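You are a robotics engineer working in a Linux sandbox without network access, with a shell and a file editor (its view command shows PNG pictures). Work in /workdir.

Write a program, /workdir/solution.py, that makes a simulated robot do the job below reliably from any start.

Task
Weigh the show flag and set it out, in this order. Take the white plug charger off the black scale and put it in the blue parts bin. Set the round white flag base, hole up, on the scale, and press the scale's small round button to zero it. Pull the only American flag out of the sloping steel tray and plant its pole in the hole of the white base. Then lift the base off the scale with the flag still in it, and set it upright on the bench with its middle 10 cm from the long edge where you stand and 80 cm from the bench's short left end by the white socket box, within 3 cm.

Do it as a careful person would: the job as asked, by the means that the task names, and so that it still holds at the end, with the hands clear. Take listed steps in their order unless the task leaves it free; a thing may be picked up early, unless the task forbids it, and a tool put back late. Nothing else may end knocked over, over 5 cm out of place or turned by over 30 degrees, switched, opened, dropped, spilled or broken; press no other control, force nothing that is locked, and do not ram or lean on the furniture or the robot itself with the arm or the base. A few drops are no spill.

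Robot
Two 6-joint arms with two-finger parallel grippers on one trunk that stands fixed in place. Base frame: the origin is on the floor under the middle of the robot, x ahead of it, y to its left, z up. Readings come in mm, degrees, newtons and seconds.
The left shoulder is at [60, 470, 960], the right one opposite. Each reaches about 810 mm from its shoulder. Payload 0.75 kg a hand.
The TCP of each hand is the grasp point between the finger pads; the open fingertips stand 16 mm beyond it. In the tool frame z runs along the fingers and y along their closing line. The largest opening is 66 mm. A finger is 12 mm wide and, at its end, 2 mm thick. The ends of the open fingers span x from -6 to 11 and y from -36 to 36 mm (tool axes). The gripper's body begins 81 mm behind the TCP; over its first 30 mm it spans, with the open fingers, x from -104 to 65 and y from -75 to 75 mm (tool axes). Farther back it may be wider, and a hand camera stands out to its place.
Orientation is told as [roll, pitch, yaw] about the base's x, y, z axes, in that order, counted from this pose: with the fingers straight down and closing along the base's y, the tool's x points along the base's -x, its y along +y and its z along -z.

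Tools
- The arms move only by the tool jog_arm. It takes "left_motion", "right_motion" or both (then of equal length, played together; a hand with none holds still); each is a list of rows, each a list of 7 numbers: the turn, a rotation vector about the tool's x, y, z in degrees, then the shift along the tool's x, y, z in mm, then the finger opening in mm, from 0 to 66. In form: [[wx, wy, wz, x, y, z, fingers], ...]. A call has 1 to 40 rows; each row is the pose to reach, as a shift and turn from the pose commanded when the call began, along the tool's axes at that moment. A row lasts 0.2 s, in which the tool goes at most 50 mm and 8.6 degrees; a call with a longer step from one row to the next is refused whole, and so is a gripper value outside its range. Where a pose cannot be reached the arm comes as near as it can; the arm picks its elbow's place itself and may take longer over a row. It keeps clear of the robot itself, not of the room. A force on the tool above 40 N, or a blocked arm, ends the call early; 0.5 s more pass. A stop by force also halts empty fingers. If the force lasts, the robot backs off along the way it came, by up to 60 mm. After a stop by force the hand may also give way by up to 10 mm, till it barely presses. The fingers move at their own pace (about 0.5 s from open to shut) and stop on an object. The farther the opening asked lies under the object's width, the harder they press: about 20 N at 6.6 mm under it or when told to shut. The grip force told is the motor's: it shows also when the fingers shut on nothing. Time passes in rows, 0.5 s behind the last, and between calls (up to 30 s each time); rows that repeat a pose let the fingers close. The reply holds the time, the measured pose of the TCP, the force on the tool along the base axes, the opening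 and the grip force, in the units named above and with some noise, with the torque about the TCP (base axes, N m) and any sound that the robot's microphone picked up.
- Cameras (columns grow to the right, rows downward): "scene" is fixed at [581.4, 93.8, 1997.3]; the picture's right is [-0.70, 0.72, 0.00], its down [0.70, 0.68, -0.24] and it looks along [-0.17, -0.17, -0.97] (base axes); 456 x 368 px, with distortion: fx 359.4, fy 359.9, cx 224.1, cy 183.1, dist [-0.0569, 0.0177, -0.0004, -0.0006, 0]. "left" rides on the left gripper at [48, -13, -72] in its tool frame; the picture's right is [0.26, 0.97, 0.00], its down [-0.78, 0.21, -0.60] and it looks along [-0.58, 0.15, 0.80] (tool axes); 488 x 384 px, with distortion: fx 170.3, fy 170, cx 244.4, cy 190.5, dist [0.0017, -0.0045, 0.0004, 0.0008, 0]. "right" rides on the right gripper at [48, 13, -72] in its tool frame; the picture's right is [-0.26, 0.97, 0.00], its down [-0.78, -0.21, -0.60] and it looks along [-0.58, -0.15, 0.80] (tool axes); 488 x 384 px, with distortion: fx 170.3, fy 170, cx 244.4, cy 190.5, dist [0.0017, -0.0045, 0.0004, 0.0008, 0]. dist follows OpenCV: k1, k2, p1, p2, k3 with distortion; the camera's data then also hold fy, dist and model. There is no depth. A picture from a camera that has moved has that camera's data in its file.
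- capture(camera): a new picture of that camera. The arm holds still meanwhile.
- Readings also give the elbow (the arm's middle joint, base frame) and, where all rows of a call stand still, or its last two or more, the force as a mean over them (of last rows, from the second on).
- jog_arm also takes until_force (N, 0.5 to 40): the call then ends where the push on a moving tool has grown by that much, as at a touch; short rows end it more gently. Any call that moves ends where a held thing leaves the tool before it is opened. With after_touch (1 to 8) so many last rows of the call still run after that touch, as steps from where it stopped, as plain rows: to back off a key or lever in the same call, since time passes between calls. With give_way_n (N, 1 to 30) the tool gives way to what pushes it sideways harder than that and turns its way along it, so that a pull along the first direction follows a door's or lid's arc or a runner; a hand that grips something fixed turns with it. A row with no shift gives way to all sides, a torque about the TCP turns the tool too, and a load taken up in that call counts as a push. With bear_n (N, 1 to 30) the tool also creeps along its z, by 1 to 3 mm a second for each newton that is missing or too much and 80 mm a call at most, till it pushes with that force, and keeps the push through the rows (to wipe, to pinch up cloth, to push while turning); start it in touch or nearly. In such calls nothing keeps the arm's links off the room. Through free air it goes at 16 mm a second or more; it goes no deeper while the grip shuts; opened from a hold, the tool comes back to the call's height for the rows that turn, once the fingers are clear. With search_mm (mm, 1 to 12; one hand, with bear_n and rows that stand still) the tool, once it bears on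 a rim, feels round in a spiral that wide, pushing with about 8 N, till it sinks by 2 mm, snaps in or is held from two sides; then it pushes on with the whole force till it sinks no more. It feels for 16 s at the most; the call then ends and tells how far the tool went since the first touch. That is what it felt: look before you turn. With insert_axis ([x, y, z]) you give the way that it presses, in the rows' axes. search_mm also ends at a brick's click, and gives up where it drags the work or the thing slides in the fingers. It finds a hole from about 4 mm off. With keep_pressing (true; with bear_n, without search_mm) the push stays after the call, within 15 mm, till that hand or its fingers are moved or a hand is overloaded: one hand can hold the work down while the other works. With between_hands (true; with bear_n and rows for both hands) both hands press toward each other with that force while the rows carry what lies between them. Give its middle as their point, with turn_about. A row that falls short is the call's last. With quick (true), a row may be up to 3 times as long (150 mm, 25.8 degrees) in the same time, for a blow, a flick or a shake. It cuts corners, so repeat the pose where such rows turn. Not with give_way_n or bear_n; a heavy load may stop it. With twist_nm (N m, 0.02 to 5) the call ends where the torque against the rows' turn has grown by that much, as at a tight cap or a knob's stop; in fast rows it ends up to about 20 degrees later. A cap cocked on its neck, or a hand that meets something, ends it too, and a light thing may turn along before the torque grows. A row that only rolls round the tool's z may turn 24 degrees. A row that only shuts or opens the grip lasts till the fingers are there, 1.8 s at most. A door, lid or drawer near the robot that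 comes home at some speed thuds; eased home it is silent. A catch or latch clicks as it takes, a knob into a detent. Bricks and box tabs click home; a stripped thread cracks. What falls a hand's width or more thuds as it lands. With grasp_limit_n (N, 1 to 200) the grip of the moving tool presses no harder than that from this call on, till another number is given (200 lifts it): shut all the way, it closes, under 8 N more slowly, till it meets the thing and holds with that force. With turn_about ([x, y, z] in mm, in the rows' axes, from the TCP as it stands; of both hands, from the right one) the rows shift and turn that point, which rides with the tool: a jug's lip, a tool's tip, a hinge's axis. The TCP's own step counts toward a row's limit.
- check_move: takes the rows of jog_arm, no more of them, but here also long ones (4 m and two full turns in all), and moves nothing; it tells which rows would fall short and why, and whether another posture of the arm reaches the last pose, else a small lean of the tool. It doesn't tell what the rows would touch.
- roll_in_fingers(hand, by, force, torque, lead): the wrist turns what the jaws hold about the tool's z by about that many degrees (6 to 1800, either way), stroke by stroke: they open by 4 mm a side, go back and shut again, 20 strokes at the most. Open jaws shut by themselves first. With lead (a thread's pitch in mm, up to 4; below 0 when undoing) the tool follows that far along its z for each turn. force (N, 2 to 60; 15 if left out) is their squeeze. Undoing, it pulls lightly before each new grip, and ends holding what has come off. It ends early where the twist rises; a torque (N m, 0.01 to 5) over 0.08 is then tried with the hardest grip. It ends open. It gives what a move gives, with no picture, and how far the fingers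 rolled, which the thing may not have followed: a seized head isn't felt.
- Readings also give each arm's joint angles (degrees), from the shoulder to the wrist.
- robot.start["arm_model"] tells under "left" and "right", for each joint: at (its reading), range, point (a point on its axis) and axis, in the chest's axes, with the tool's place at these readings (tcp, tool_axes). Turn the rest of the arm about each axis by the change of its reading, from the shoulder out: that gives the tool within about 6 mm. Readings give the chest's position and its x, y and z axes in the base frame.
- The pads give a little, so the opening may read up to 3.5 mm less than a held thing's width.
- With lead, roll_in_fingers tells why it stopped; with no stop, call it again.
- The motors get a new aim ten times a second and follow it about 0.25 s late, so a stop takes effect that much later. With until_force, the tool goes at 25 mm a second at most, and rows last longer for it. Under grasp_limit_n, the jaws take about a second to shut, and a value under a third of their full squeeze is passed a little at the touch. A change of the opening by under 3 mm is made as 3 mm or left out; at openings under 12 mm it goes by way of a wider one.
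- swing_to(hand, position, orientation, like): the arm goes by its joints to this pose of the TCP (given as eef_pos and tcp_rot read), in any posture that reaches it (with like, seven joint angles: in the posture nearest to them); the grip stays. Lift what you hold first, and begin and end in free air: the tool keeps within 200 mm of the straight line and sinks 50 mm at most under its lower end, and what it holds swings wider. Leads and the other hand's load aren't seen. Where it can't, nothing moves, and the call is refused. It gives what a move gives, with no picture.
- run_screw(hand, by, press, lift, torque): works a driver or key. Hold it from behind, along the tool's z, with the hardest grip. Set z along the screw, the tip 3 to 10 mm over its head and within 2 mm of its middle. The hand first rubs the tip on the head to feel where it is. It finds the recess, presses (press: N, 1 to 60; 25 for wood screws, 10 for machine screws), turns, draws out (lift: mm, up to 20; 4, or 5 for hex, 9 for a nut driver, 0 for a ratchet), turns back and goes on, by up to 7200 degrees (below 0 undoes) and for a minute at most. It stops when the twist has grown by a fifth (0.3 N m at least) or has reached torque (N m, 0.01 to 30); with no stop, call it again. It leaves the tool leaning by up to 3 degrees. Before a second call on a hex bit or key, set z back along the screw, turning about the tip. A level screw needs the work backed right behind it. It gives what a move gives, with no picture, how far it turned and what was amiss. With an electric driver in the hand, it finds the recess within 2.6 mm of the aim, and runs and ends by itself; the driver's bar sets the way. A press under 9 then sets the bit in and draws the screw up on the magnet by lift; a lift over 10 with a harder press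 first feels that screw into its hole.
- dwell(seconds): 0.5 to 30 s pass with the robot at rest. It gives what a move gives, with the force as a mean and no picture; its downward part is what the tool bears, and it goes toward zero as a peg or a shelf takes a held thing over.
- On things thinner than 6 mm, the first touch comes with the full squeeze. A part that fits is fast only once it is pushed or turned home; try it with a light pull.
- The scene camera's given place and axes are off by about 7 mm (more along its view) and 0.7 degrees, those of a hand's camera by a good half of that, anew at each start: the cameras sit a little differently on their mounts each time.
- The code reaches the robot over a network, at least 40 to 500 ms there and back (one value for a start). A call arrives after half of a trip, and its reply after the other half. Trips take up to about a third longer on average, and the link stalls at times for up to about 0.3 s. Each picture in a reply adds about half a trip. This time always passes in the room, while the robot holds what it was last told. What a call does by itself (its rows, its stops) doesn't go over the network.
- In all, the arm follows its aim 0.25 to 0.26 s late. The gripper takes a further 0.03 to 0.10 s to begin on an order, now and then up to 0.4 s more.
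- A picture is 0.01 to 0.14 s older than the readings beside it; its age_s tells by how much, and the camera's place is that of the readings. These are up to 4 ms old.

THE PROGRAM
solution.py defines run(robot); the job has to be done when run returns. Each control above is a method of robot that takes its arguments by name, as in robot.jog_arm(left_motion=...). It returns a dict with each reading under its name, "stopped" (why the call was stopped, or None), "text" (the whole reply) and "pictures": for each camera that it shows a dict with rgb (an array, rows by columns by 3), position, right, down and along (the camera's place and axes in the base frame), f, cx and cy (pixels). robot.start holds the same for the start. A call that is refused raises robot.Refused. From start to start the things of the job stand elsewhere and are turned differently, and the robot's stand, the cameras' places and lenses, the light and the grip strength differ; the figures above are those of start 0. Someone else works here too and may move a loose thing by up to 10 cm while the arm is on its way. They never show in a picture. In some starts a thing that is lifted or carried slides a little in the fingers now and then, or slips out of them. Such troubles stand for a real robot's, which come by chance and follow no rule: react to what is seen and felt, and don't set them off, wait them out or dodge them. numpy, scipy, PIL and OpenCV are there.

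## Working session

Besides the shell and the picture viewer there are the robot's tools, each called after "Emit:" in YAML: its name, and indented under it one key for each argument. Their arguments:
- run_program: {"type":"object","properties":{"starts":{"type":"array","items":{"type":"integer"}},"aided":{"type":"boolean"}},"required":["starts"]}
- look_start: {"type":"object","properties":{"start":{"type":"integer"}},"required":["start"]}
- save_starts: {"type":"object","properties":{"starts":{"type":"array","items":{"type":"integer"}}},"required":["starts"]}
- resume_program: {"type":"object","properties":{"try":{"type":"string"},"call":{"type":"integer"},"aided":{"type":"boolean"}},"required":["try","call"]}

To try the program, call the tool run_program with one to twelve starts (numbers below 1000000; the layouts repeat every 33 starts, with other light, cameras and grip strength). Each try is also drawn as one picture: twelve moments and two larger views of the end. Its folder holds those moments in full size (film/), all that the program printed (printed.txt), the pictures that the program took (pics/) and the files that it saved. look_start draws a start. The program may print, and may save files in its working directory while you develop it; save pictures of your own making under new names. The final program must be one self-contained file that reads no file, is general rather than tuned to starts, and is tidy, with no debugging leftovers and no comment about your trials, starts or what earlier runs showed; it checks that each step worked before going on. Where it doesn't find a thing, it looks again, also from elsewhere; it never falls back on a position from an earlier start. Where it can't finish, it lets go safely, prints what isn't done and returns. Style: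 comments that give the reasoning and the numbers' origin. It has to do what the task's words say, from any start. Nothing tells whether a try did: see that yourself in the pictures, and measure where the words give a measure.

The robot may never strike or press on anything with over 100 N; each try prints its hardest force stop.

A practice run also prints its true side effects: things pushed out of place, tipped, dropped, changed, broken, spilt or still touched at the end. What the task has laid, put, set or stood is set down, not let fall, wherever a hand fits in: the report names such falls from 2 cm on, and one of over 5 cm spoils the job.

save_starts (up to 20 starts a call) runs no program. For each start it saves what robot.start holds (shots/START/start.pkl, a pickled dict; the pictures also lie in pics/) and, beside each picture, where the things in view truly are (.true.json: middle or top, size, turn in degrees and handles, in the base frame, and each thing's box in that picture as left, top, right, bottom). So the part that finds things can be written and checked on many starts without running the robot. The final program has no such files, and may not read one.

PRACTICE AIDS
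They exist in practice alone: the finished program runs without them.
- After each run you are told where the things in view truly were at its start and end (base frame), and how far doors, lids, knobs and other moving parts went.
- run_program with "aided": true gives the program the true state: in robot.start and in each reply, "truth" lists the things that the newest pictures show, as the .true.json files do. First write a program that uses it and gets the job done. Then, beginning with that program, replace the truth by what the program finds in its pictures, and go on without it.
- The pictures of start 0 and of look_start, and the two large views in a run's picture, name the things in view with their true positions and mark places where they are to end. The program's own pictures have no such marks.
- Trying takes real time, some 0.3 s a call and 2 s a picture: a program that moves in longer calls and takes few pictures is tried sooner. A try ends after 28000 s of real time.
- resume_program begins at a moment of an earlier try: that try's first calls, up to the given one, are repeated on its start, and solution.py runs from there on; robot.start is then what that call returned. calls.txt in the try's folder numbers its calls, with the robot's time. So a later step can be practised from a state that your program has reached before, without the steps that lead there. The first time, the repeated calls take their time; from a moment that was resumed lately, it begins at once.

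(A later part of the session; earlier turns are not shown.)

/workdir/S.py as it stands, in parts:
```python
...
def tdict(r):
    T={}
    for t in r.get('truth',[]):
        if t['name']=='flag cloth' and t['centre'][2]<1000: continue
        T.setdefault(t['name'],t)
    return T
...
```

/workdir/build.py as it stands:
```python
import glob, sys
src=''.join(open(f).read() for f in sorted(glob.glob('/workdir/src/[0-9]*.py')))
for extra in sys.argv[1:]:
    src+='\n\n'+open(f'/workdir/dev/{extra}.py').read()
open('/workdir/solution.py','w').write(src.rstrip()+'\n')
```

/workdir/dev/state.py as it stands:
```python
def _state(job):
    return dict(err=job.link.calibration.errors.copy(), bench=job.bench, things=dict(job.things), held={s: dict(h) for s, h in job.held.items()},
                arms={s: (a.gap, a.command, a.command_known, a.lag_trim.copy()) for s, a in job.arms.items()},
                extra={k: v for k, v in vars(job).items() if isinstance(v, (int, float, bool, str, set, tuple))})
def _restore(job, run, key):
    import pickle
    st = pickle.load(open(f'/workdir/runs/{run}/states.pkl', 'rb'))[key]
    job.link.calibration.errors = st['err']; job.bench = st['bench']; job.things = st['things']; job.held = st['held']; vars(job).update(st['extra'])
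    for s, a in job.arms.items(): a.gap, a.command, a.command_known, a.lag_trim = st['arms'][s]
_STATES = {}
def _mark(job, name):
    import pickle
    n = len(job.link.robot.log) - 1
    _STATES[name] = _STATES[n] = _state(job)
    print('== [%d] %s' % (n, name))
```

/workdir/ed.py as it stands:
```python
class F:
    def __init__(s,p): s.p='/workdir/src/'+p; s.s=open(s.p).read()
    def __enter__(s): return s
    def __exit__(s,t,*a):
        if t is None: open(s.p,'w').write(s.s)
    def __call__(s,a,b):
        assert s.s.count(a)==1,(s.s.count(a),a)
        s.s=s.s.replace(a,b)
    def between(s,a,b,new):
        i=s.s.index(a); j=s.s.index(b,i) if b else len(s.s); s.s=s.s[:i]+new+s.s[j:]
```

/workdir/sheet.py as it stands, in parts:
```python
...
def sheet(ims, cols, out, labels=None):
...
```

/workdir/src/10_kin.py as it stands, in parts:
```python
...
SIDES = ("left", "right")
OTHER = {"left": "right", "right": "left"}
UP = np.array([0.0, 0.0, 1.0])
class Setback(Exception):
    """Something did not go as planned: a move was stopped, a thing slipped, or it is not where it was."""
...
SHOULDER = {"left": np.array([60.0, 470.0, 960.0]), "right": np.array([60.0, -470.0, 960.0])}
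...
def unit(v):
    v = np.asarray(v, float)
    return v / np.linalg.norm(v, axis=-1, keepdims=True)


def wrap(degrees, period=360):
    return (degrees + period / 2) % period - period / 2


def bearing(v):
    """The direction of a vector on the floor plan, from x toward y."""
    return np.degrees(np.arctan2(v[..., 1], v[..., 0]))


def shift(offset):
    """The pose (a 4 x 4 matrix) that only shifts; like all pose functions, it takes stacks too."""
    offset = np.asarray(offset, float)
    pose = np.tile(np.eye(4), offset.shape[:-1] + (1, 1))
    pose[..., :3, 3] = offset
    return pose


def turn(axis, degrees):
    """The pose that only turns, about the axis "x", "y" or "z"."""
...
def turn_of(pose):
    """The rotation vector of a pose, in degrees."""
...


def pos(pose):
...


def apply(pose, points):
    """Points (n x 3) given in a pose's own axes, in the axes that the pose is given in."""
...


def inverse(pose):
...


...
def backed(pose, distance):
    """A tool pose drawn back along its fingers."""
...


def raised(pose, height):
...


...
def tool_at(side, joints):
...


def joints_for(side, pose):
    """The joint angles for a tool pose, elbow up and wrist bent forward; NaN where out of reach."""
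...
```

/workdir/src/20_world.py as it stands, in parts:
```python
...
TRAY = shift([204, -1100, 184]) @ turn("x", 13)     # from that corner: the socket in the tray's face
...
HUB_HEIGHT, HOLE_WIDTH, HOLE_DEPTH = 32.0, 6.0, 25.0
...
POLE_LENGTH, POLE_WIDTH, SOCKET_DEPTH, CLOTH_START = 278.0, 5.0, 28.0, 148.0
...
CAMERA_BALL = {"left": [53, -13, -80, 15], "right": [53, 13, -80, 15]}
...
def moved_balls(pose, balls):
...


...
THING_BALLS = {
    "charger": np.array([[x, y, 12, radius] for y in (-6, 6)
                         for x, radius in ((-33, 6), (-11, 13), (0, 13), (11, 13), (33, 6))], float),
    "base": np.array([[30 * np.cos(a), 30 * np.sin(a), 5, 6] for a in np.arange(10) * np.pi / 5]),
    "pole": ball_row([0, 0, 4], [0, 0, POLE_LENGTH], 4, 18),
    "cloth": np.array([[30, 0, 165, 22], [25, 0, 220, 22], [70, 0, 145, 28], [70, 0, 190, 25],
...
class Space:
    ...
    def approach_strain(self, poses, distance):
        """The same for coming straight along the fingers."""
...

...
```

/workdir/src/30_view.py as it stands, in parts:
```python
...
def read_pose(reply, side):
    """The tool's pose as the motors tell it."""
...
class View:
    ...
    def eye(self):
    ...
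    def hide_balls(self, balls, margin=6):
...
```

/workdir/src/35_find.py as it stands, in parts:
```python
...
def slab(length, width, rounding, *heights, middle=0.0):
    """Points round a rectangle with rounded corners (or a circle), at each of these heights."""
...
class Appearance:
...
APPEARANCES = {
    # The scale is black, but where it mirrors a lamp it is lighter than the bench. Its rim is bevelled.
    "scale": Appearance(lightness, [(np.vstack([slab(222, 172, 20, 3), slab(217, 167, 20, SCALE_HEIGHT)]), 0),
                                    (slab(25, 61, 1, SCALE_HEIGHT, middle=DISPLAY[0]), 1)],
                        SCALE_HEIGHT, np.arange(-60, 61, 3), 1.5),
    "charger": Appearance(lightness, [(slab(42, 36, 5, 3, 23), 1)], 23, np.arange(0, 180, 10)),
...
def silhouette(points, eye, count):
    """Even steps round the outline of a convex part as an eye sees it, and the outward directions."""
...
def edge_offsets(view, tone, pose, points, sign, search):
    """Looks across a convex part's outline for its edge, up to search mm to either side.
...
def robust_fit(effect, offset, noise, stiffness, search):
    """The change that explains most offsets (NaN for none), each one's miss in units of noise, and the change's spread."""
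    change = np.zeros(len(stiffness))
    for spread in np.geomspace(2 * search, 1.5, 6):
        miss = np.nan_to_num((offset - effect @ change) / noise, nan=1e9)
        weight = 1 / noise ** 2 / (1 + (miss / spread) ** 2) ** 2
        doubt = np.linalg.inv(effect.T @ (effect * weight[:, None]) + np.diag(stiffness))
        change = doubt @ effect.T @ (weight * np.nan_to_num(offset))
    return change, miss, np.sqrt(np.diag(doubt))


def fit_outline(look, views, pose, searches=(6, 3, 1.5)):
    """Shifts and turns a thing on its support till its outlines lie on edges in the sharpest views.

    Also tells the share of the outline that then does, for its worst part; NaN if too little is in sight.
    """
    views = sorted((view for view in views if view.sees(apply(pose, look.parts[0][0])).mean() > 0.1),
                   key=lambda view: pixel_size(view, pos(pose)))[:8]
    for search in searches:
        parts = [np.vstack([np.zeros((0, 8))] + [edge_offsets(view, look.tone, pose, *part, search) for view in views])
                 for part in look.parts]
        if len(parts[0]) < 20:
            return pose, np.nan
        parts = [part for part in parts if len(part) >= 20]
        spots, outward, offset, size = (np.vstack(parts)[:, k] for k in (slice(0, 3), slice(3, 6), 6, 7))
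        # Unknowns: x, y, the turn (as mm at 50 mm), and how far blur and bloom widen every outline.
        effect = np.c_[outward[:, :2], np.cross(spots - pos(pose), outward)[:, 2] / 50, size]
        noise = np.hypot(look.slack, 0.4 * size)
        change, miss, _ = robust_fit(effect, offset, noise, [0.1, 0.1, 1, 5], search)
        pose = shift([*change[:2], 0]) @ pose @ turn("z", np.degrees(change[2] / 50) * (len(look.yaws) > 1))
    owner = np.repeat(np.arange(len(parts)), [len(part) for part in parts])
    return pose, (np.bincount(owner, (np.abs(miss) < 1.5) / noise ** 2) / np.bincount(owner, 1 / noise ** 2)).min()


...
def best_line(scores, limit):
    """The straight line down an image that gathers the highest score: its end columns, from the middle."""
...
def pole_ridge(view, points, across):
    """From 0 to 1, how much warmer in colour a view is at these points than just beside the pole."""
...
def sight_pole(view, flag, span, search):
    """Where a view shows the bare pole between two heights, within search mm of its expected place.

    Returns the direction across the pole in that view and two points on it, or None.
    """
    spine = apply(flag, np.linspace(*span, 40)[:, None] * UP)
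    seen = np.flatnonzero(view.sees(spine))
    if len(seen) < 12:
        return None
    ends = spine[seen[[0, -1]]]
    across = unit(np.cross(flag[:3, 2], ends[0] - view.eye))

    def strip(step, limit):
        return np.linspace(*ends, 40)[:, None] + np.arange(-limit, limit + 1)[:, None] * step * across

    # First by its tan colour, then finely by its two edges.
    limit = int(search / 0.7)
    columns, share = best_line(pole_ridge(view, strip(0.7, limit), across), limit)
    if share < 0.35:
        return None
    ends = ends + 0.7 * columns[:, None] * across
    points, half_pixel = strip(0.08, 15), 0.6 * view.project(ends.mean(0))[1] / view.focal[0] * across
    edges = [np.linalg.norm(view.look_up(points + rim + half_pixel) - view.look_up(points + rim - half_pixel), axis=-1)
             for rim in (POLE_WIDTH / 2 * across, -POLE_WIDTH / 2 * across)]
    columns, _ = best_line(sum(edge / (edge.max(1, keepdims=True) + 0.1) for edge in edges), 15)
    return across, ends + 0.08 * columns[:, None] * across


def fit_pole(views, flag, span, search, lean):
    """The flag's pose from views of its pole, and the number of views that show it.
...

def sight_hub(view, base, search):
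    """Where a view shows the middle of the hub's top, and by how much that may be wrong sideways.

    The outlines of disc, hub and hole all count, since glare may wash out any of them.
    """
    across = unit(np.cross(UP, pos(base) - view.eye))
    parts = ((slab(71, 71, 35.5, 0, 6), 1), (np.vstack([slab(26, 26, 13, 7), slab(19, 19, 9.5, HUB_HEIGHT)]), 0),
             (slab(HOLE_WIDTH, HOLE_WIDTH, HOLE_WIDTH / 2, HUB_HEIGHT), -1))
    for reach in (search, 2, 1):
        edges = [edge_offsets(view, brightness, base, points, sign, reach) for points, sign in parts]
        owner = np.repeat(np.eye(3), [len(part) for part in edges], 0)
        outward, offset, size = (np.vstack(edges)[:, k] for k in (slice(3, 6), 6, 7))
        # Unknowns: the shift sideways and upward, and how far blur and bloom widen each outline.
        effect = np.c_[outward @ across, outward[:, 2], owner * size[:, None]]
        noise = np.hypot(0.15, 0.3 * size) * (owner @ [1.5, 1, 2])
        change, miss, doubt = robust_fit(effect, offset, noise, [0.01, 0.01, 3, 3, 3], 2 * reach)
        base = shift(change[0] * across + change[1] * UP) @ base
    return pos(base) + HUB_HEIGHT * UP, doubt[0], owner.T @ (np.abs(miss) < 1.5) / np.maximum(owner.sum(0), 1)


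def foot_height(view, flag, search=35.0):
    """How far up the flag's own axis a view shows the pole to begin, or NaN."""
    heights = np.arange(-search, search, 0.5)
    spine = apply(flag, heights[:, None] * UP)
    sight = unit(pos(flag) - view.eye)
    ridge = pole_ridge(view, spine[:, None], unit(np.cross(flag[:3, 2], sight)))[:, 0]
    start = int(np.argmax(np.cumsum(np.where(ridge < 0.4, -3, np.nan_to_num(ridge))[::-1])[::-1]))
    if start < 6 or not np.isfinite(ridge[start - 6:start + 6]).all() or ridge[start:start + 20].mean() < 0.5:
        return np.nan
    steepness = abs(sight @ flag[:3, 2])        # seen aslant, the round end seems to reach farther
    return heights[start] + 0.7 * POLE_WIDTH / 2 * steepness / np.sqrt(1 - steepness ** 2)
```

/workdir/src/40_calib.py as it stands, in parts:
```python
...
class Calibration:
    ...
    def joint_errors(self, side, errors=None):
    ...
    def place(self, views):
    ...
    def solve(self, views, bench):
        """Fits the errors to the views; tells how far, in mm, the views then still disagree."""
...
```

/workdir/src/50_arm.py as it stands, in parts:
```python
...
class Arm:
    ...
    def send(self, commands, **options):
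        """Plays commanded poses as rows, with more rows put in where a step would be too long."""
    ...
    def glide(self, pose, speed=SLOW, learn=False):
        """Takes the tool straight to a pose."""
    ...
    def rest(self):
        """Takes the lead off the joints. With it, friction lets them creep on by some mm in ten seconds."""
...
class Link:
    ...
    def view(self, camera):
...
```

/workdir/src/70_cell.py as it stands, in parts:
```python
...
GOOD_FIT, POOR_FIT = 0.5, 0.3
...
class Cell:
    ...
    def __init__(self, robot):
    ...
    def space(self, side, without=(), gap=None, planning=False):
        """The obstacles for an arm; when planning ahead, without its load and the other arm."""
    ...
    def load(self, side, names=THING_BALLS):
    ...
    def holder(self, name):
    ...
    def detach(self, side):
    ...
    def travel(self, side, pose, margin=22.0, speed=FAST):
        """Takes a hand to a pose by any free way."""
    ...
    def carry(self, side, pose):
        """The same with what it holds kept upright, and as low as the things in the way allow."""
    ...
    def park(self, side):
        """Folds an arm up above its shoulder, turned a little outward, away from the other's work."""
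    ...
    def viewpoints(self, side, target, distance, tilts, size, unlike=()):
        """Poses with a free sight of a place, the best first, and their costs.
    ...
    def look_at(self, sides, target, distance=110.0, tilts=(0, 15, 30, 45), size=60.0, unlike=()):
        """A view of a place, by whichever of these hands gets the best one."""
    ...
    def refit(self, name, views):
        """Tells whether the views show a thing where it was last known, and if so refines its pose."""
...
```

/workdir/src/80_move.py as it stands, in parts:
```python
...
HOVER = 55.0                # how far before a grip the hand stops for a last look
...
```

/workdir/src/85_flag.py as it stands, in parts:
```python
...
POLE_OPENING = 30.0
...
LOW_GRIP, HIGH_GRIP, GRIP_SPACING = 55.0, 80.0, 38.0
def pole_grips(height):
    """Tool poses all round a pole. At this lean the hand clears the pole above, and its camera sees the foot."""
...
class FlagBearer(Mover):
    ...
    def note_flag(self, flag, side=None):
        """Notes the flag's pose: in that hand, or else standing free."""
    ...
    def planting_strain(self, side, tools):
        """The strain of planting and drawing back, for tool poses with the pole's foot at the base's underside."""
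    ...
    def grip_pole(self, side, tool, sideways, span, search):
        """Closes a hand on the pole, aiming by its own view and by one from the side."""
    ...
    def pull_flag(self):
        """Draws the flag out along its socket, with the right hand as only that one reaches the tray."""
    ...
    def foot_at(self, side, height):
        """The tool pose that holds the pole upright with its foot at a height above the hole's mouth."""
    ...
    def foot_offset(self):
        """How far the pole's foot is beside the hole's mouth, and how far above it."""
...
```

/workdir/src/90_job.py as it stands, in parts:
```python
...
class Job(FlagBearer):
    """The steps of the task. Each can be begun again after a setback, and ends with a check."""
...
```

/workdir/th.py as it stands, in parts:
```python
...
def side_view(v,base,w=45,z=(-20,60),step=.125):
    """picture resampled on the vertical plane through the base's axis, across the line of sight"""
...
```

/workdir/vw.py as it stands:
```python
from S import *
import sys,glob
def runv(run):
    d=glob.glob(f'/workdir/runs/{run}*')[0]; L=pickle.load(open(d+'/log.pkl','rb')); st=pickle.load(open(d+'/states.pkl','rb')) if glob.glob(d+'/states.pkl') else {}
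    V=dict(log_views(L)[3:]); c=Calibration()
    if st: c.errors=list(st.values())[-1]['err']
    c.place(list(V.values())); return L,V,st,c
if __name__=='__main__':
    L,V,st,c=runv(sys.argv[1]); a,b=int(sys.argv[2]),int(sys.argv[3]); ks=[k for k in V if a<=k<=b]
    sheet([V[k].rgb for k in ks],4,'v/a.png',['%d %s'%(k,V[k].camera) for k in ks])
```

```bash
cd /workdir && export OMP_NUM_THREADS=1 && cat > th3.py <<'E'
from vw import *
rng=np.random.default_rng(1); good=[];bad=[]
for run,ks in (('019_start9',(227,231,230,238,237,245,244,252,251,269,273,272,282,281)),('019_start3',(174,180,192,204,219,230,181,189,193,205,220,231,252,263,275,287)),('019_start2',None)):
    L,V,st,c=runv(run); base=st['zero_scale']['things']['base']; base[2,3]=808
    for k in ks or [k for k in V if 232<k<267]:
        b=base
        if run.endswith('9') and k>236: b=shift(np.array(tdict(L[k][2])['flag desk stand']['centre'])*[1,1,0]+[-3,3,808])
        v=V[k]; across=unit(np.cross(UP,pos(b)-v.eye))
        top,doubt,share=sight_hub(v,b,6); good.append(share)
        if k>255 and run.endswith('2'): print(k,share)
        for j in range(8):
            a=rng.uniform(0,6.3); r=rng.uniform(3,30); d=r*np.array([np.cos(a),np.sin(a),0])
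            t2,_,s2=sight_hub(v,shift(top-32*UP+d),6)
            n=unit(np.cross(UP,top-v.eye)); e=(t2-top)@n
            (bad if abs(e)>.5 else good).append(np.r_[s2,e,r][:5 if abs(e)>.5 else 3])
good=np.array(good);bad=np.array(bad)
print(len(good),len(bad),np.percentile(good.sum(1),[0,2,10,50]),np.percentile(bad[:,:3].sum(1),[50,90,97,100]))
print(bad[np.argsort(-bad[:,:3].sum(1))[:10]]); print(bad[np.argsort(bad[:,4])[:6]])
E
python th3.py; python tdisp.py
```

```text
256 [0.75 0.68 1.  ]
265 [0.35 0.6  1.  ]
266 [0.58 0.58 1.  ]
153 198 [0.35 0.75 1.48 2.01] [0.65 1.04 1.15 1.44]
[[  0.31   0.52   0.6    0.54  15.88]
 [  0.12   0.48   0.73  14.94  16.33]
 [  0.04   0.34   0.88  22.67  25.13]
 [  0.     0.36   0.88  26.02  26.83]
 [  0.42   0.06   0.67  16.08  15.37]
 [  0.04   0.15   0.96 -10.07  12.95]
 [  0.06   0.1    0.98 -12.43  14.68]
 [  0.06   0.38   0.69  15.73  16.78]
 [  0.1    0.15   0.88  11.31  16.86]
 [  0.04   0.12   0.94 -15.58  20.94]]
[[  0.     0.2    0.04   8.48   8.49]
 [  0.15   0.07   0.54   8.39   8.78]
 [  0.03   0.17   0.73  11.12   9.01]
 [  0.04   0.12   0.6  -13.54   9.63]
 [  0.22   0.15   0.69  -1.2    9.75]
 [  0.04   0.13   0.69  11.83  10.08]]
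019_start2 [61, 78, 102, 213, 266, 296] 
 before 14:0.08 16:0.35 33:0.46 35:0.39 41:0.36 52:0.32 64:0.38 93:0.93 102:0.19 107:0.05 111:0.33 113:0.19 
 after 123:0.11 126:0.91 128:0.95 130:0.93 132:0.95 134:0.93 139:0.93 143:0.94 145:0.95 154:0.91 157:0.94 159:0.95 161:0.93 163:0.96 165:0.93 170:0.93 174:0.93 182:0.67 185:0.94 187:0.92 189:0.95 191:0.96 193:0.95 198:0.93 202:0.94 204:0.96 213:0.92 273:0.69
019_start9 [61, 82, 104, 206] 
 before 13:0.34 16:0.25 73:0.85 96:0.91 98:0.94 107:0.17 
 after 116:0.93 119:0.85 121:0.91 123:0.93 125:0.91 127:0.93 132:0.94 136:0.92 142:0.94 145:0.86 147:0.91 149:0.93 151:0.92 153:0.93 158:0.94 162:0.92 170:0.93 173:0.86 175:0.91 177:0.93 179:0.93 181:0.93 186:0.94 190:0.92 200:0.87 202:0.90 204:0.93 206:0.94 230:-0.19 237:-0.18 244:-0.18 251:-0.18 272:-0.19 281:-0.22 290:-0.21 299:-0.20 324:0.91 328:0.92 329:0.90 340:0.59 341:0.61
019_start0 [125, 145, 197, 209] 
 before 46:0.33 84:0.45 106:0.35 108:-0.14 128:0.37 138:0.87 145:0.93 162:0.93 164:0.95 187:0.92 190:0.94 200:0.16 
 after 206:0.92 209:0.82
019_start3 [64, 82, 131, 139] 
 before 10:0.38 12:0.40 76:0.88 120:0.65 122:0.93 124:0.95 131:-0.26 134:-0.04 
 after 139:0.88 174:0.89 180:0.89 189:0.94 192:0.89 193:-0.18 201:0.94 204:0.90 213:0.93 219:0.89 227:0.94 230:0.88 231:0.94 239:0.94 247:0.90 251:0.90 259:0.94 262:0.89 263:-0.22 271:0.94 274:0.89 283:0.94 286:0.90 298:0.67
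```

```bash
cd /workdir && export OMP_NUM_THREADS=1 && python - <<'E'
from vw import *
L,V,st,c=runv('019_start2')
print(list(L[123][2].keys()), L[120][2]['heard'], L[121][2].get('heard'))
print([ (i,n,r['t'] if 't' in r else None) for i,(n,k,r) in enumerate(L) if 232<i<250])
E
python - <<'E'
from ed import F
with F('35_find.py') as r:
    r.between("def sight_hub","def foot_height",'''def fit_hub(view, base):
    """Shifts the base across a view till its outlines lie on edges; tells the share of them that then do.

    Those of disc, hub and hole all count, since glare may wash out any of them.
    """
    across = unit(np.cross(UP, pos(base) - view.eye))
    parts = ((slab(71, 71, 35.5, 0, 6), 1), (np.vstack([slab(26, 26, 13, 7), slab(19, 19, 9.5, HUB_HEIGHT)]), 0),
             (slab(HOLE_WIDTH, HOLE_WIDTH, HOLE_WIDTH / 2, HUB_HEIGHT), -1))
    for search in (6, 2, 1):
        edges = [edge_offsets(view, brightness, base, points, sign, search) for points, sign in parts]
        owner = np.repeat(np.eye(3), [len(part) for part in edges], 0)
        outward, offset, size = (np.vstack(edges)[:, k] for k in (slice(3, 6), 6, 7))
        # Unknowns: the shift sideways and upward, and how far blur and bloom widen each outline.
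        effect = np.c_[outward @ across, outward[:, 2], owner * size[:, None]]
        noise = np.hypot(0.15, 0.3 * size) * (owner @ [1.5, 1, 2])
        change, miss = robust_fit(effect, offset, noise, [0.01, 0.01, 3, 3, 3], 2 * search)
        base = shift(change[0] * across + change[1] * UP) @ base
    shares = owner.T @ (np.abs(miss) < 1.5) / np.maximum(owner.sum(0), 12)
    return base, shares @ [0.4, 0.4, 0.2]       # any dark speck passes for the hole


def sight_hub(view, base):
    """The ray from the camera to the middle of the hub's top, if that is within 10 mm of its place; or None."""
    across = unit(np.cross(UP, pos(base) - view.eye))
    base, share = max((fit_hub(view, shift(aside * across) @ base) for aside in (0, -5, 5)), key=lambda fit: fit[1])
    return pos(base) + HUB_HEIGHT * UP - view.eye if share > 0.42 else None     # false fits stay under 0.4


''')
    r('''    """The change that explains most offsets (NaN for none), each one's miss in units of noise, and the change's spread."""''',
      '''    """The change that explains most offsets (NaN for none), and each one's miss in units of its noise."""''')
    r('''        doubt = np.linalg.inv(effect.T @ (effect * weight[:, None]) + np.diag(stiffness))
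        change = doubt @ effect.T @ (weight * np.nan_to_num(offset))
    return change, miss, np.sqrt(np.diag(doubt))''','''        change = np.linalg.solve(effect.T @ (effect * weight[:, None]) + np.diag(stiffness),
                                 effect.T @ (weight * np.nan_to_num(offset)))
    return change, miss''')
    r("change, miss, _ = robust_fit","change, miss = robust_fit")
    r('''    columns, share = best_line(pole_ridge(view, strip(0.7, limit), across), limit)
    if share < 0.35:''','''    columns, share = best_line(pole_ridge(view, strip(0.7, limit), across), limit)
    if share < 0.35 * len(seen) / (np.ptp(seen) + 1):       # fingers may hide a stretch of it''')
E
```

```text
['stopped', 'text', 'taken', 'truth', 'pictures'] click None
[(233, 'jog_arm', 555.9), (234, 'capture', None), (235, 'jog_arm', 561.5), (236, 'jog_arm', 562.5), (237, 'capture', None), (238, 'capture', None), (239, 'jog_arm', 564.3), (240, 'jog_arm', 565.5), (241, 'jog_arm', 566.5), (242, 'jog_arm', 567.5), (243, 'jog_arm', 568.5), (244, 'jog_arm', 569.9), (245, 'jog_arm', 571.7), (246, 'capture', None), (247, 'capture', None), (248, 'jog_arm', 573.6), (249, 'jog_arm', 574.8)]
```

```bash
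cd /workdir && export OMP_NUM_THREADS=1 && python - <<'E'
from ed import F
with F('70_cell.py') as r:
    r('''        self.held = {side: {} for side in SIDES}        # name: pose in the tool's axes
''','''        self.held = {side: {} for side in SIDES}        # name: pose in the tool's axes
        self.lost = set()                               # things whose noted pose is only a guess
''')
    r('''        for side in SIDES:
            view.hide_balls(moved_balls(self.arms[side].pose, self.load(side, ("charger", "base"))), 3)
        return view
''','''        for side in SIDES:
            view.hide_balls(moved_balls(self.arms[side].pose, self.load(side, ("charger", "base"))), 3)
        if camera == "scene" and "cloth" in self.things:
            view.hide_balls(moved_balls(self.things["cloth"], THING_BALLS["cloth"]))
        return view
''')
    r.between("    def watch(self):",None,'''    def is_missing(self, name, view):
        return fit_outline(APPEARANCES[name], [view], self.things[name])[1] < POOR_FIT

    def watch(self):
        """Someone may move things at any time: looks for those that the scene camera misses at their place."""
        scene = self.view("scene")
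        for name in APPEARANCES:
            if name in self.things and (name in self.lost or self.is_missing(name, scene)):
                self.look_for(name)

    def look_for(self, name):
        """Finds a thing within 130 mm of where it was last known, with new looks from changing directions."""
        sides = [side for side in SIDES if not self.held[side]]
        self.lost.add(name)
        views = []
        for distance in (110, 110, 200, 300):
            views.append(self.look_at(sides, pos(self.things[name]), distance, size=90, unlike=[v.eye for v in views]))
            if self.refit(name, views[-1:]) or len(views) > 1 and self.search(name, views, pos(self.things[name]), 130):
                return
        raise Setback(f"the {name} is not to be seen")

    def make_sure(self, side, name):
        """With a hand poised at a thing, tells the small move that its pose needs; a setback if it is a large one."""
        arm, planned = self.arms[side], self.things[name]
        poised, own, scene = arm.pose, self.view(side), self.view("scene")
        if self.is_missing(name, scene) or not (self.refit(name, [own]) or self.refit(name, [scene])):
            self.look_for(name)         # glare or the hand itself may only have hidden it
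        change = inverse(planned) @ self.things[name]
        if np.linalg.norm(pos(change)) > 10 or np.linalg.norm(turn_of(change)) > 10:
            raise Setback(f"the {name} has been moved")
        if not self.held[OTHER[side]]:
            self.park(OTHER[side])
        if np.linalg.norm(pos(arm.pose) - pos(poised)) > 5:
            self.travel(side, poised)
        return self.things[name] @ inverse(planned)


''')
    r('''        self.things[name] = pose

    def search''','''        self.things[name] = pose
        self.lost.discard(name)

    def search''')
with F('80_move.py') as r:
    r('''            if held and arm.width < 0.4 * (POLE_WIDTH if len(held) == 2 else 22):
                self.detach(side)
''','''            if held and arm.width < (EMPTY if len(held) == 2 else 9):
                self.detach(side)
                self.lost.update(held)
''')
    r('''HEADINGS = turn("z", np.arange(0, 360, 5))
''','''EMPTY = 0.7                 # shut fingers read 0 on nothing, and 1.5 mm or more on the flag's pole
HEADINGS = turn("z", np.arange(0, 360, 5))
''')
with F('85_flag.py') as r:
    r('''    @property
    def flag(self):''','''    def __init__(self, robot):
        super().__init__(robot)
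        self.socket = None      # the flag's pose in the tray, until it has been drawn out

    @property
    def flag(self):''')
    r("if not 0.3 * POLE_WIDTH < arm.width < 2 * POLE_WIDTH:","if not EMPTY < arm.width < 2 * POLE_WIDTH:")
    r.between("    def pull_flag(self):","    def hand_over",'''    def grip_in_socket(self):
        """Only the right hand reaches the tray. It grips high if it will have to pass the flag on."""
        self.note_flag(self.socket)
        direct = np.isfinite(self.planting_strain("right", self.things["base"] @ pole_grips(LOW_GRIP))).any()
        tools = self.flag @ pole_grips(LOW_GRIP if direct else HIGH_GRIP)
        tool = tools[np.argmin(self.space("right", ("pole",), POLE_OPENING, True).approach_strain(tools, HOVER))]
        self.park("left")
        sideways = self.look_at(["right"], pos(self.flag @ shift(70 * UP)), 70, (45, 60, 75), 20, [pos(backed(tool, 99))])
        self.socket = self.grip_pole("right", tool, sideways, (SOCKET_DEPTH + 6, CLOTH_START - 15), 15)
        self.note_flag(self.socket, "right")

    def draw_out(self):
        """Pulls the pole from its socket in short steps, and sways a little where it sticks.

        It sits loosely but jams under a side load; a long pull would then strip the fingers up the pole.
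        """
        arm, axis = self.arms["right"], self.socket[:3, 2]
        start = self.socket @ inverse(self.held["right"]["pole"])
        arm.rest()
        stalls = 0
        while (risen := (pos(arm.pose) - pos(start)) @ axis) < SOCKET_DEPTH + 3:
            if stalls > 5:
                arm.glide(start)
                self.detach("right")
                raise Setback("the flag sticks in its socket")
            sway = 1.5 * (-1) ** stalls * (stalls > 0)
            arm.glide(shift((risen + 8 + 3 * stalls) * axis) @ start @ shift([0, sway, 0]))
            stalls = stalls + 1 if (pos(arm.pose) - pos(start)) @ axis < risen + 3 else 0
            print('   pull', round(risen, 1), stalls)
        arm.glide(shift((SOCKET_DEPTH + 35) * axis) @ start)
        view = self.view("right")
        if sight_pole(view, self.socket, (SOCKET_DEPTH + 3, SOCKET_DEPTH + 22), 3):
            self.detach("right")
            raise Setback("the fingers have slid up the pole")
        print('   foot', foot_height(view, self.flag))
        self.note_flag(self.flag @ shift(np.nan_to_num(foot_height(view, self.flag)) * UP), "right")
        self.socket = None

''')
    r.between("    def foot_offset(self):",None,'''    def foot_offset(self):
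        """How far the pole passes beside the middle of the hole's mouth, and how far its foot is above that."""
        mouth = apply(inverse(self.flag), [pos(self.things["base"]) + HUB_HEIGHT * UP])[0]
        foot = pos(self.flag) - pos(self.things["base"])
        return np.linalg.norm(foot[:2] if mouth[2] < 0 else mouth[:2]), foot[2] - HUB_HEIGHT

    def sight_in(self, side):
        """Refits the hub and the pole in the same two views, so that the cameras' errors cancel."""
        views, base = [self.view(side), self.view(OTHER[side])], self.things["base"]
        for _ in range(2):
            rays = [sight_hub(view, base) for view in views]
            if any(ray is None for ray in rays):
                return False
            # Each view tells only where the hub lies across its line of sight.
            across = np.cross(UP, rays)
            base = shift(np.linalg.solve([*across, UP], [*(across * [v.eye for v in views]).sum(1), base[2, 3]]))
        depth = max(-self.foot_offset()[1], 0)
        flag, count = fit_pole(views, self.flag, (depth + 5, CLOTH_START - 15), 8, 3)
        if count < 2:
            return False
        # The holder's view is the nearer one. It shows the foot as much too high as it shows the hub.
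        too_high = views[0].eye[2] + rays[0][2] - base[2, 3] - HUB_HEIGHT
        rise = 0 if depth else np.nan_to_num(foot_height(views[0], flag) - too_high)
        print('   sight base', (pos(base) - pos(self.things["base"]))[:2], 'foot', (pos(flag) - pos(self.flag))[:2], 'rise %.1f hi %.1f' % (rise, too_high), 'lean', flag[:2, 2] * 57.3, 'dist %.0f' % np.linalg.norm(rays[1]), 'cross %.0f' % wrap(bearing(rays[0]) - bearing(rays[1])))
        self.things["base"] = base
        self.note_flag(flag @ shift(rise * UP), side)
        return True

    def try_hole(self, side):
        """Aims the foot and lowers it a little; tells whether it went in rather than stood on the rim."""
        arm = self.arms[side]
        for height in (8, 4, 3, 6, 3):
            arm.glide(self.foot_at(side, height), learn=True)
            print('   aim', height, np.array(self.foot_offset()))
            if height == 3 and self.foot_offset()[0] < 0.7:
                break
        arm.glide(self.foot_at(side, -7))
        print('   down', np.array(self.foot_offset()))
        return self.foot_offset()[1] < -3.5

    def poise_pole(self, side):
        """Holds the foot over the hole, from a side that leaves the other hand a look across the holder's."""
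        arm, base = self.arms[side], self.things["base"]
        tools = base @ HEADINGS @ inverse(self.held[side]["pole"])
        alike = unit(tools[:, :2, 2]) @ unit((pos(base) - SHOULDER[OTHER[side]])[:2])
        costs = (self.planting_strain(side, tools) + alike ** 2
                 + np.linalg.norm(turn_of(inverse(arm.pose) @ tools), axis=1) / 300)
        self.park(OTHER[side])
        self.carry(side, raised(tools[np.argmin(costs)], HUB_HEIGHT + 40))
        arm.glide(self.foot_at(side, 20))
        arm.rest()

    def insert_pole(self, side):
        """Plants the held flag while the other hand watches from the side.

        The hole leaves about 1 mm of play and each move scatters by as much, so it takes a few tries.
        """
        arm = self.arms[side]
        self.poise_pole(side)
        eye = apply(arm.pose, [CAMERA_BALL[side][:3]])[0]
        stands = self.viewpoints(OTHER[side], pos(self.things["base"]) + 45 * UP, 70, (40, 52, 64), 20, [eye, eye])
        for stand, _ in itertools.islice(stands, 0, 40, 8):
            self.travel(OTHER[side], stand, 25)
            self.arms[OTHER[side]].rest()
            for _ in range(4):
                if not self.sight_in(side):
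                    break
                if self.try_hole(side):
                    arm.glide(self.foot_at(side, -HOLE_DEPTH - 1))
                    print('   deep', np.array(self.foot_offset()))
                    if self.foot_offset()[1] < 7 - HOLE_DEPTH:
                        return
                arm.glide(self.foot_at(side, 15))
                arm.rest()
            self.look_for("base")
            if self.foot_offset()[0] > 10:
                raise Setback("the base has been moved")
        raise Setback("the pole does not go into the hole")

    def confirm_flag(self, side):
        """Makes sure that the flag stands in the base, with more looks if the hand's own does not show it."""
        views = [self.view(side)]
        while True:
            if not self.refit("base", views):
                self.look_for("base")
            self.note_flag(raised(shift(pos(self.things["base"])), HUB_HEIGHT - HOLE_DEPTH)
                           @ turn("z", bearing(self.flag[:3, 0])))
            if sight_pole(views[-1], self.flag, (HOLE_DEPTH + 4, 90), 7):
                return
            if len(views) == 4:
                raise Setback("the flag does not stand in the base")
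            views.append(self.look_at(SIDES, pos(self.flag) + 45 * UP, 110, (45, 60), 40, [v.eye for v in views]))


''')
with F('90_job.py') as r:
    r('''        self.note_flag(self.bench @ TRAY @ shift(-SOCKET_DEPTH * UP) @ turn("z", -151))
''','''        self.socket = self.bench @ TRAY @ shift(-SOCKET_DEPTH * UP) @ turn("z", -151)
        self.note_flag(self.socket)
''')
    r('''        if not self.holder("pole"):
            self.pull_flag()
''','''        if self.socket is not None:
            if not self.holder("pole"):
                self.grip_in_socket()
            self.draw_out()
''')
E
cat > dev/t7.py <<'E'
def run(robot):
    job = Job(robot); _restore(job, '019_start9', 'zero_scale'); self = job; side = 'right'
    self.socket = self.things['pole']
    self.grip_in_socket(); _mark(job, 'gripped'); self.draw_out(); _mark(job, 'drawn')
    self.poise_pole(side); arm = self.arms[side]
    eye = apply(arm.pose, [CAMERA_BALL[side][:3]])[0]
    stand, _ = next(self.viewpoints(OTHER[side], pos(self.things["base"]) + 45 * UP, 70, (40, 52, 64), 20, [eye, eye]))
    self.travel(OTHER[side], stand, 25); self.arms[OTHER[side]].rest()
    for k in range(3): self.sight_in(side); arm.rest()
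    _mark(job, 'sighted')
    off = lambda: pos(self.flag) - pos(self.things['base']) - HUB_HEIGHT * UP
    for trial in range(4):
        arm.glide(self.foot_at(side, 45)); arm.rest()
        arm.glide(self.foot_at(side, 40)); print('aim', off())
        last = off()
        for k in range(8):
            arm.send([raised(arm.command, -2.5 if trial < 2 else -4)]); print('   ', off() - last, end=''); last = off()
            if last[2] < 12: break
        print()
E
sed -i 's/isinstance(v, (int, float, bool, str, set, tuple))/isinstance(v, (int, float, bool, str, set, tuple, np.ndarray, type(None)))/; s/extra={k: v for/extra={k: (set(v) if isinstance(v, set) else v) for/' dev/state.py; python build.py state t7 log
```

```text
(no output)
```

Emit:
resume_program:
  try: "019_start9"
  call: 206
  aided: true

```text
start 9: the program ran to its end; ended at 603 s after 86 calls; force stops 0; side effects: flag is still touched; flag does not stay where it was left; picture: runs/021_start9/film.png
truly, at the start (base frame, mm): plug charger middle [572.0, -180.0, 820.0], turned 90.0 degrees; parts bin middle [494.0, -21.0, 822.0], turned -59.0 degrees; flag desk stand middle [606.0, -423.0, 806.0], turned -68.0 degrees; kitchen scale pan top [600.0, -200.0, 808.0], turned -90.0 degrees; kitchen scale tare button middle [496.0, -255.0, 809.0], slid to -0.0 (shut 0.0, open 2.0); small american flag middle [539.0, -680.0, 1082.0], turned -57.0 degrees; white stand's hole top [606.0, -423.0, 797.0], turned -68.0 degrees; demo bench top [710.0, -240.0, 790.0], turned 90.0 degrees; degreaser spray middle [410.0, 350.0, 925.0], turned -70.0 degrees; lid middle [400.0, 670.0, 818.0], turned 100.0 degrees; display turntable plug middle [605.0, 379.0, 880.0], turned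 0.0 degrees
truly, at the end (base frame, mm): plug charger middle [488.0, -18.0, 818.0], turned 105.0 degrees; parts bin middle [496.0, -22.0, 822.0], turned -59.0 degrees; flag desk stand middle [601.0, -198.0, 824.0], turned -47.0 degrees; kitchen scale pan top [600.0, -200.0, 808.0], turned -90.0 degrees; kitchen scale tare button middle [496.0, -255.0, 809.0], slid to -0.0 (shut 0.0, open 2.0); small american flag middle [604.0, -199.0, 989.0], turned 95.0 degrees; white stand's hole top [601.0, -198.0, 815.0], turned -47.0 degrees; demo bench top [710.0, -240.0, 790.0], turned 90.0 degrees; kitchen scale middle [582.0, -200.0, 799.0], turned -90.0 degrees; flag cloth middle [649.0, -193.0, 1023.0], its own corners [[603.0, -195.0, 1001.0], [700.0, -180.0, 950.0], [673.0, -260.0, 991.0], [605.0, -196.0, 1103.0]], 48% lying open; locating pin middle [752.0, -203.0, 845.0], turned 90.0 degrees; locating pin middle [752.0, -221.0, 845.0], turned 90.0 degrees; locating pin middle [752.0, -239.0, 845.0], turned 90.0 degrees; locating pin middle [752.0, -257.0, 845.0], turned 90.0 degrees; pin block middle [770.0, -230.0, 803.0], turned 90.0 degrees; hex key middle [780.0, -120.0, 792.0], turned 170.0 degrees
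truly, parts that move: kitchen scale tare button slides from 0 (shut) to 2 (open) mm: -0 at the start, -0 to 2 on the way, -0 at the end; turntable plate turns from 0 (shut) to 360 (open) degrees: 0.4 at the start, 0.4 to 0.4 on the way, 0.4 at the end
== [14] gripped
   pull 0.0 0
   pull 5.0 0
   pull 10.1 0
   pull 14.7 0
   pull 21.5 0
   pull 28.5 0
   foot 1.0349954603086253
== [23] drawn
   sight base [-2.13  0.66] foot [-0.07  1.23] rise -2.3 hi 2.4 lean [-1.6  -0.46] dist 230 cross 91
   sight base [-0.12  0.07] foot [-0.3  -0.15] rise 0.5 hi 2.6 lean [-1.73  0.06] dist 230 cross 91
   sight base [-0.01  0.03] foot [-0.47 -0.71] rise 0.0 hi 2.6 lean [-1.39  0.68] dist 230 cross 91
== [42] sighted
aim [-0.37 -0.41 40.09]
    [ 0.43  0.92 -1.82]    [-0.64  0.31 -2.03]    [ 0.4   0.09 -2.68]    [-0.37  0.07 -2.79]    [ 0.05  0.47 -1.66]    [ 0.61  0.   -2.16]    [ 0.27  0.03 -2.89]    [ 0.18 -0.07 -3.86]
aim [ 1.46 -1.   40.15]
    [-1.07  0.38 -2.15]    [ 0.14 -0.07 -3.58]    [ 0.66  0.28 -2.17]    [-0.    0.04 -1.37]    [-0.02 -0.07 -2.4 ]    [-0.2  -0.05 -2.37]    [ 0.01  0.21 -2.64]    [ 0.56 -0.18 -2.68]
aim [ 0.68 -1.43 40.09]
    [-0.28  0.03 -3.85]    [ 0.09 -0.11 -3.25]    [ 0.26  0.03 -3.27]    [ 0.4   0.04 -4.76]    [ 0.33  0.26 -4.26]    [ 0.22 -0.   -3.57]    [ 0.86 -0.08 -2.98]    [-1.1  -0.06 -3.95]
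aim [-0.51 -0.24 40.62]
    [-0.04  0.05 -4.29]    [ 0.64  0.54 -3.32]    [ 0.05 -1.09 -4.16]    [ 0.17 -0.07 -3.27]    [ 0.33 -0.14 -4.26]    [-0.16 -0.08 -4.79]    [ 0.93  0.47 -2.83]    [ 0.22 -0.21 -3.27]
calls 86 pics 9 cpu 1
```

```bash
cd /workdir && cat > dev/t8.py <<'E'
def run(robot):
    job = Job(robot); _restore(job, '021_start9', 'sighted'); self = job; side = 'right'; arm = self.arms[side]
    off = lambda: pos(self.flag) - pos(self.things['base']) - HUB_HEIGHT * UP
    rng = np.random.default_rng(0); print(arm.joints, arm.lag_trim)
    for trial in range(9):
        gain = (0.6, 1.0, None)[trial % 3]
        arm.glide(shift([*rng.normal(0, 1.2, 2), 0]) @ self.foot_at(side, 40)); arm.rest()
        arm.glide(self.foot_at(side, 35)); print(gain, off().round(1), end=' ')
        for k in range(6):
            o = off()
            if gain: arm.send([shift([-gain * o[0], -gain * o[1], -3]) @ arm.command])
            else: arm.glide(shift([-o[0], -o[1], -3]) @ arm.pose)
            print(off().round(1), end=' ')
        print()
E
python build.py state t8 log; tail -3 runs/021_start9/calls.txt; grep -n "" runs/021_start9/calls.txt | sed -n 246,252p
```

```text
290 601.2 s jog_arm
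291 602.0 s jog_arm
292 602.9 s jog_arm
246:246 559.8 s capture
247:247 560.0 s capture
248:248 561.0 s jog_arm
249:249 563.0 s jog_arm
250:250 563.8 s jog_arm
251:251 564.9 s jog_arm
252:252 565.8 s jog_arm
```

Emit:
resume_program:
  try: "021_start9"
  call: 248
  aided: true

```text
start 9: the program ran to its end; ended at 641 s after 81 calls; force stops 0; side effects: flag is still touched; flag does not stay where it was left; picture: runs/022_start9/film.png
truly, at the start (base frame, mm): plug charger middle [572.0, -180.0, 820.0], turned 90.0 degrees; parts bin middle [494.0, -21.0, 822.0], turned -59.0 degrees; flag desk stand middle [606.0, -423.0, 806.0], turned -68.0 degrees; kitchen scale pan top [600.0, -200.0, 808.0], turned -90.0 degrees; kitchen scale tare button middle [496.0, -255.0, 809.0], slid to -0.0 (shut 0.0, open 2.0); small american flag middle [539.0, -680.0, 1082.0], turned -57.0 degrees; white stand's hole top [606.0, -423.0, 797.0], turned -68.0 degrees; demo bench top [710.0, -240.0, 790.0], turned 90.0 degrees; degreaser spray middle [410.0, 350.0, 925.0], turned -70.0 degrees; lid middle [400.0, 670.0, 818.0], turned 100.0 degrees; display turntable plug middle [605.0, 379.0, 880.0], turned 0.0 degrees
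truly, at the end (base frame, mm): plug charger middle [488.0, -18.0, 818.0], turned 105.0 degrees; parts bin middle [496.0, -22.0, 822.0], turned -59.0 degrees; flag desk stand middle [601.0, -198.0, 824.0], turned -47.0 degrees; kitchen scale pan top [600.0, -200.0, 808.0], turned -90.0 degrees; small american flag middle [600.0, -196.0, 997.0], turned 99.0 degrees; white stand's hole top [601.0, -198.0, 815.0], turned -47.0 degrees; demo bench top [710.0, -240.0, 790.0], turned 90.0 degrees; kitchen scale middle [582.0, -200.0, 799.0], turned -90.0 degrees; flag cloth middle [645.0, -186.0, 1030.0], its own corners [[600.0, -191.0, 1009.0], [696.0, -170.0, 958.0], [674.0, -251.0, 1000.0], [601.0, -191.0, 1110.0]], 48% lying open; locating pin middle [752.0, -203.0, 845.0], turned 90.0 degrees; locating pin middle [752.0, -221.0, 845.0], turned 90.0 degrees; locating pin middle [752.0, -239.0, 845.0], turned 90.0 degrees; locating pin middle [752.0, -257.0, 845.0], turned 90.0 degrees; pin block middle [770.0, -230.0, 803.0], turned 90.0 degrees; hex key middle [780.0, -120.0, 792.0], turned 170.0 degrees; flag desk stand middle [770.0, -450.0, 806.0], turned 90.0 degrees
truly, parts that move: kitchen scale tare button slides from 0 (shut) to 2 (open) mm: -0 at the start, -0 to -0 on the way, -0 at the end; degreaser spray trigger turns from 0 (shut) to 20 (open) degrees: -0 at the start, -0 to -0 on the way, -0 at the end; turntable plate turns from 0 (shut) to 360 (open) degrees: 0.4 at the start, 0.4 to 0.4 on the way, 0.4 at the end
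[ 15.84  32.71  86.75  69.34  37.74 -94.67] [[ 0.   -0.09 -0.04  0.12  0.19  0.15]
 [-0.    0.3  -0.11  0.09 -0.42 -0.16]]
0.6 [ 0.7 -1.7 35.3] [ 1.4 -1.3 33. ] [ 1.1 -1.2 29.9] [-0.  -1.4 26.9] [-0.3 -0.5 23.5] [ 0.5 -0.2 21. ] [-0.2 -0.2 17.6] 
1.0 [ 1.2 -0.8 34.8] [-0.1 -0.9 32.7] [ 0.7 -0.9 30. ] [ 0.6 -0.8 27. ] [ 0.4  0.3 24.1] [-0.8  0.  20.7] [-0.9  0.3 17.3] 
None [ 0.5 -1.2 34.8] [-0.3  0.6 32.4] [ 0.2  0.  30.2] [ 0.5 -0.5 27.8] [ 0.3 -0.5 26.4] [ 0.5 -0.9 24.5] [ 0.5 -1.1 22.4] 
0.6 [ 1.3 -0.5 35.4] [ 0.8  0.  34.9] [ 0.3 -0.3 33.4] [ 0.2 -0.1 32.6] [ 0.6 -0.  32.3] [ 0.1 -0.1 30.7] [ 0.4  0.1 29.3] 
1.0 [ 0.1 -1.1 33.7] [ 0.6  0.7 33.8] [ 1.5  1.2 32.9] [ 1.4  1.3 31.3] [-0.4  0.9 28.2] [-0.3  1.2 26.1] [-0.4  1.  23.1] 
None [-0.2 -1.  35.5] [ 1.4 -0.4 34.7] [-0.2 -0.5 31.1] [-0.5 -0.6 27.8] [-0.6 -0.2 25.2] [-0.2 -0.3 23.1] [ 0.5 -0.  20.7] 
0.6 [ 0.7 -1.1 36.4] [ 1.7 -0.7 34.8] [ 2.5 -0.3 33.3] [ 2.2  0.6 32. ] [ 1.1  0.7 28.9] [ 0.3  0.2 25. ] [-0.3  0.1 22.6] 
1.0 [ 0.8 -1.3 35.2] [ 0.1  0.9 33.4] [ 0.4  1.9 32.4] [ 1.   2.5 32. ] [ 0.1  1.1 28.4] [-0.7 -0.  25.8] [-0.7  0.  22.8] 
None [ 1.  -0.9 35.2] [-0.6  1.  32.7] [ 0.5 -0.5 30.2] [ 0.1 -0.7 27.8] [-0.3 -0.9 23.3] [-0.  -0.5 21. ] [-0.5 -0.2 17.5] 
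calls 81 pics 0 cpu 0
```

```bash
cd /workdir && export OMP_NUM_THREADS=1 && cat > tsi.py <<'E'
from th import *
def sight_sheet(run,ks,out='v/a.png'):
    L,V,st,c=runv(run); ims=[];lab=[]
    for k in ks:
        v=V[k]; s=st[min(j for j in st if isinstance(j,int) and j>=k+(v.camera!=holder(st[k-1])))]
        side=holder(s); r=[r for n,_,r in L[:k] if 'left_eef_pos' in r][-1]
        J=joints_for(side,read_pose(r,side))+c.joint_errors(side); flag=tool_at(side,J)@s['held'][side]['pole']; base=s['things']['base']
        im,px=side_view(v,base,30,(0,190) if v.camera!=side else (0,100),.3)
        foot=pos(flag)[2]-base[2,3]-32
        seen=sight_pole(v,flag,(max(-foot,0)+5,133),3)
        if seen is not None:
            loc=apply(inverse(flag),seen[1]); print(k,v.camera,'span',loc[:,2].round(),'miss',((seen[1]-apply(flag,loc[:,2:]*UP))@seen[0]).round(2))
        for sg in (-1,1):
            a=unit(np.cross(UP,pos(base)-v.eye))
            for p in px(apply(flag,np.arange(0,140,10)[:,None]*UP)+sg*2.5*a): cv2.circle(im,p.round().astype(int).tolist(),1,(0,255,0),-1)
        for part in (np.vstack([slab(26,26,13,7),slab(19,19,9.5,32)]),slab(6,6,3,32)):
            for p in px(silhouette(apply(base,part),v.eye,16)[0]): cv2.circle(im,p.round().astype(int).tolist(),1,(255,0,0),-1)
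        ims.append(np.pad(im,((634-im.shape[0],0),(0,0),(0,0)))); lab.append(k)
    sheet(ims,6,out,lab)
def holder(s): return next(h for h in SIDES if 'pole' in s['held'][h])
if __name__=='__main__': sight_sheet(sys.argv[1],[int(a) for a in sys.argv[2:]])
E
python tsi.py 021_start9 34 35 37 38 40 41
```

```text
34 right span [  5. 133.] miss [0.99 1.62]
35 left span [ 5. 90.] miss [-1.1  -0.09]
37 right span [  5. 133.] miss [0.16 0.22]
38 left span [ 5. 90.] miss [-0.23 -0.01]
40 right span [  5. 133.] miss [-0.04 -0.15]
41 left span [ 5. 90.] miss [-0.04 -0.03]
```

View /workdir/v/a.png

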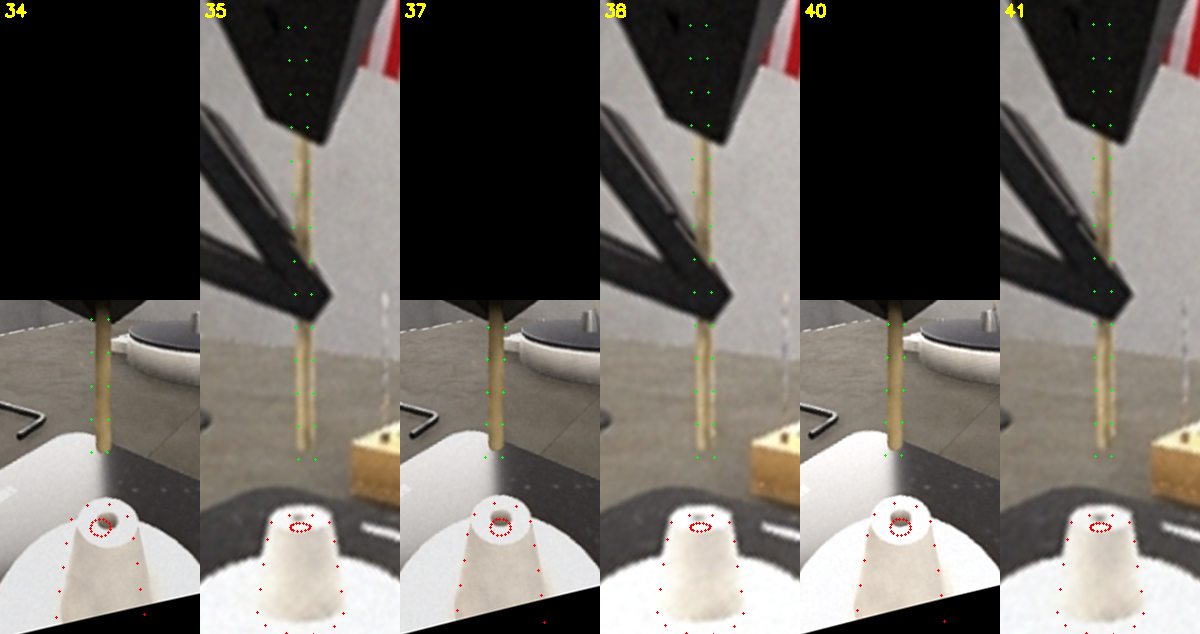

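```bash
cd /workdir && export OMP_NUM_THREADS=1 && python - <<'E'
from ed import F
with F('30_view.py') as r:
    r("sections = ((19, (-8, 12), 5), (-52, (-16, 34), 20))","sections = ((19, (-8, 12), 5), (-52, (-16, 34), 20), (-80, (-25, 20), 28))")
E
cat > tmask.py <<'E'
from vw import *
ims=[]
for run,ks in (('021_start9',(37,38,4)),('019_start3',(10,67,85))):
    L,V,st,c=runv(run)
    for k in ks:
        v=V[min(V,key=lambda j:abs(j-k))]; im=v.rgb.copy(); m=np.uint8(np.isfinite(v.free_depth))
        cv2.drawContours(im,cv2.findContours(m,cv2.RETR_LIST,cv2.CHAIN_APPROX_NONE)[0],-1,(0,255,0),1); ims.append(im)
sheet(ims,3,'v/a.png')
E
python tmask.py
```

```text
(no output)
```

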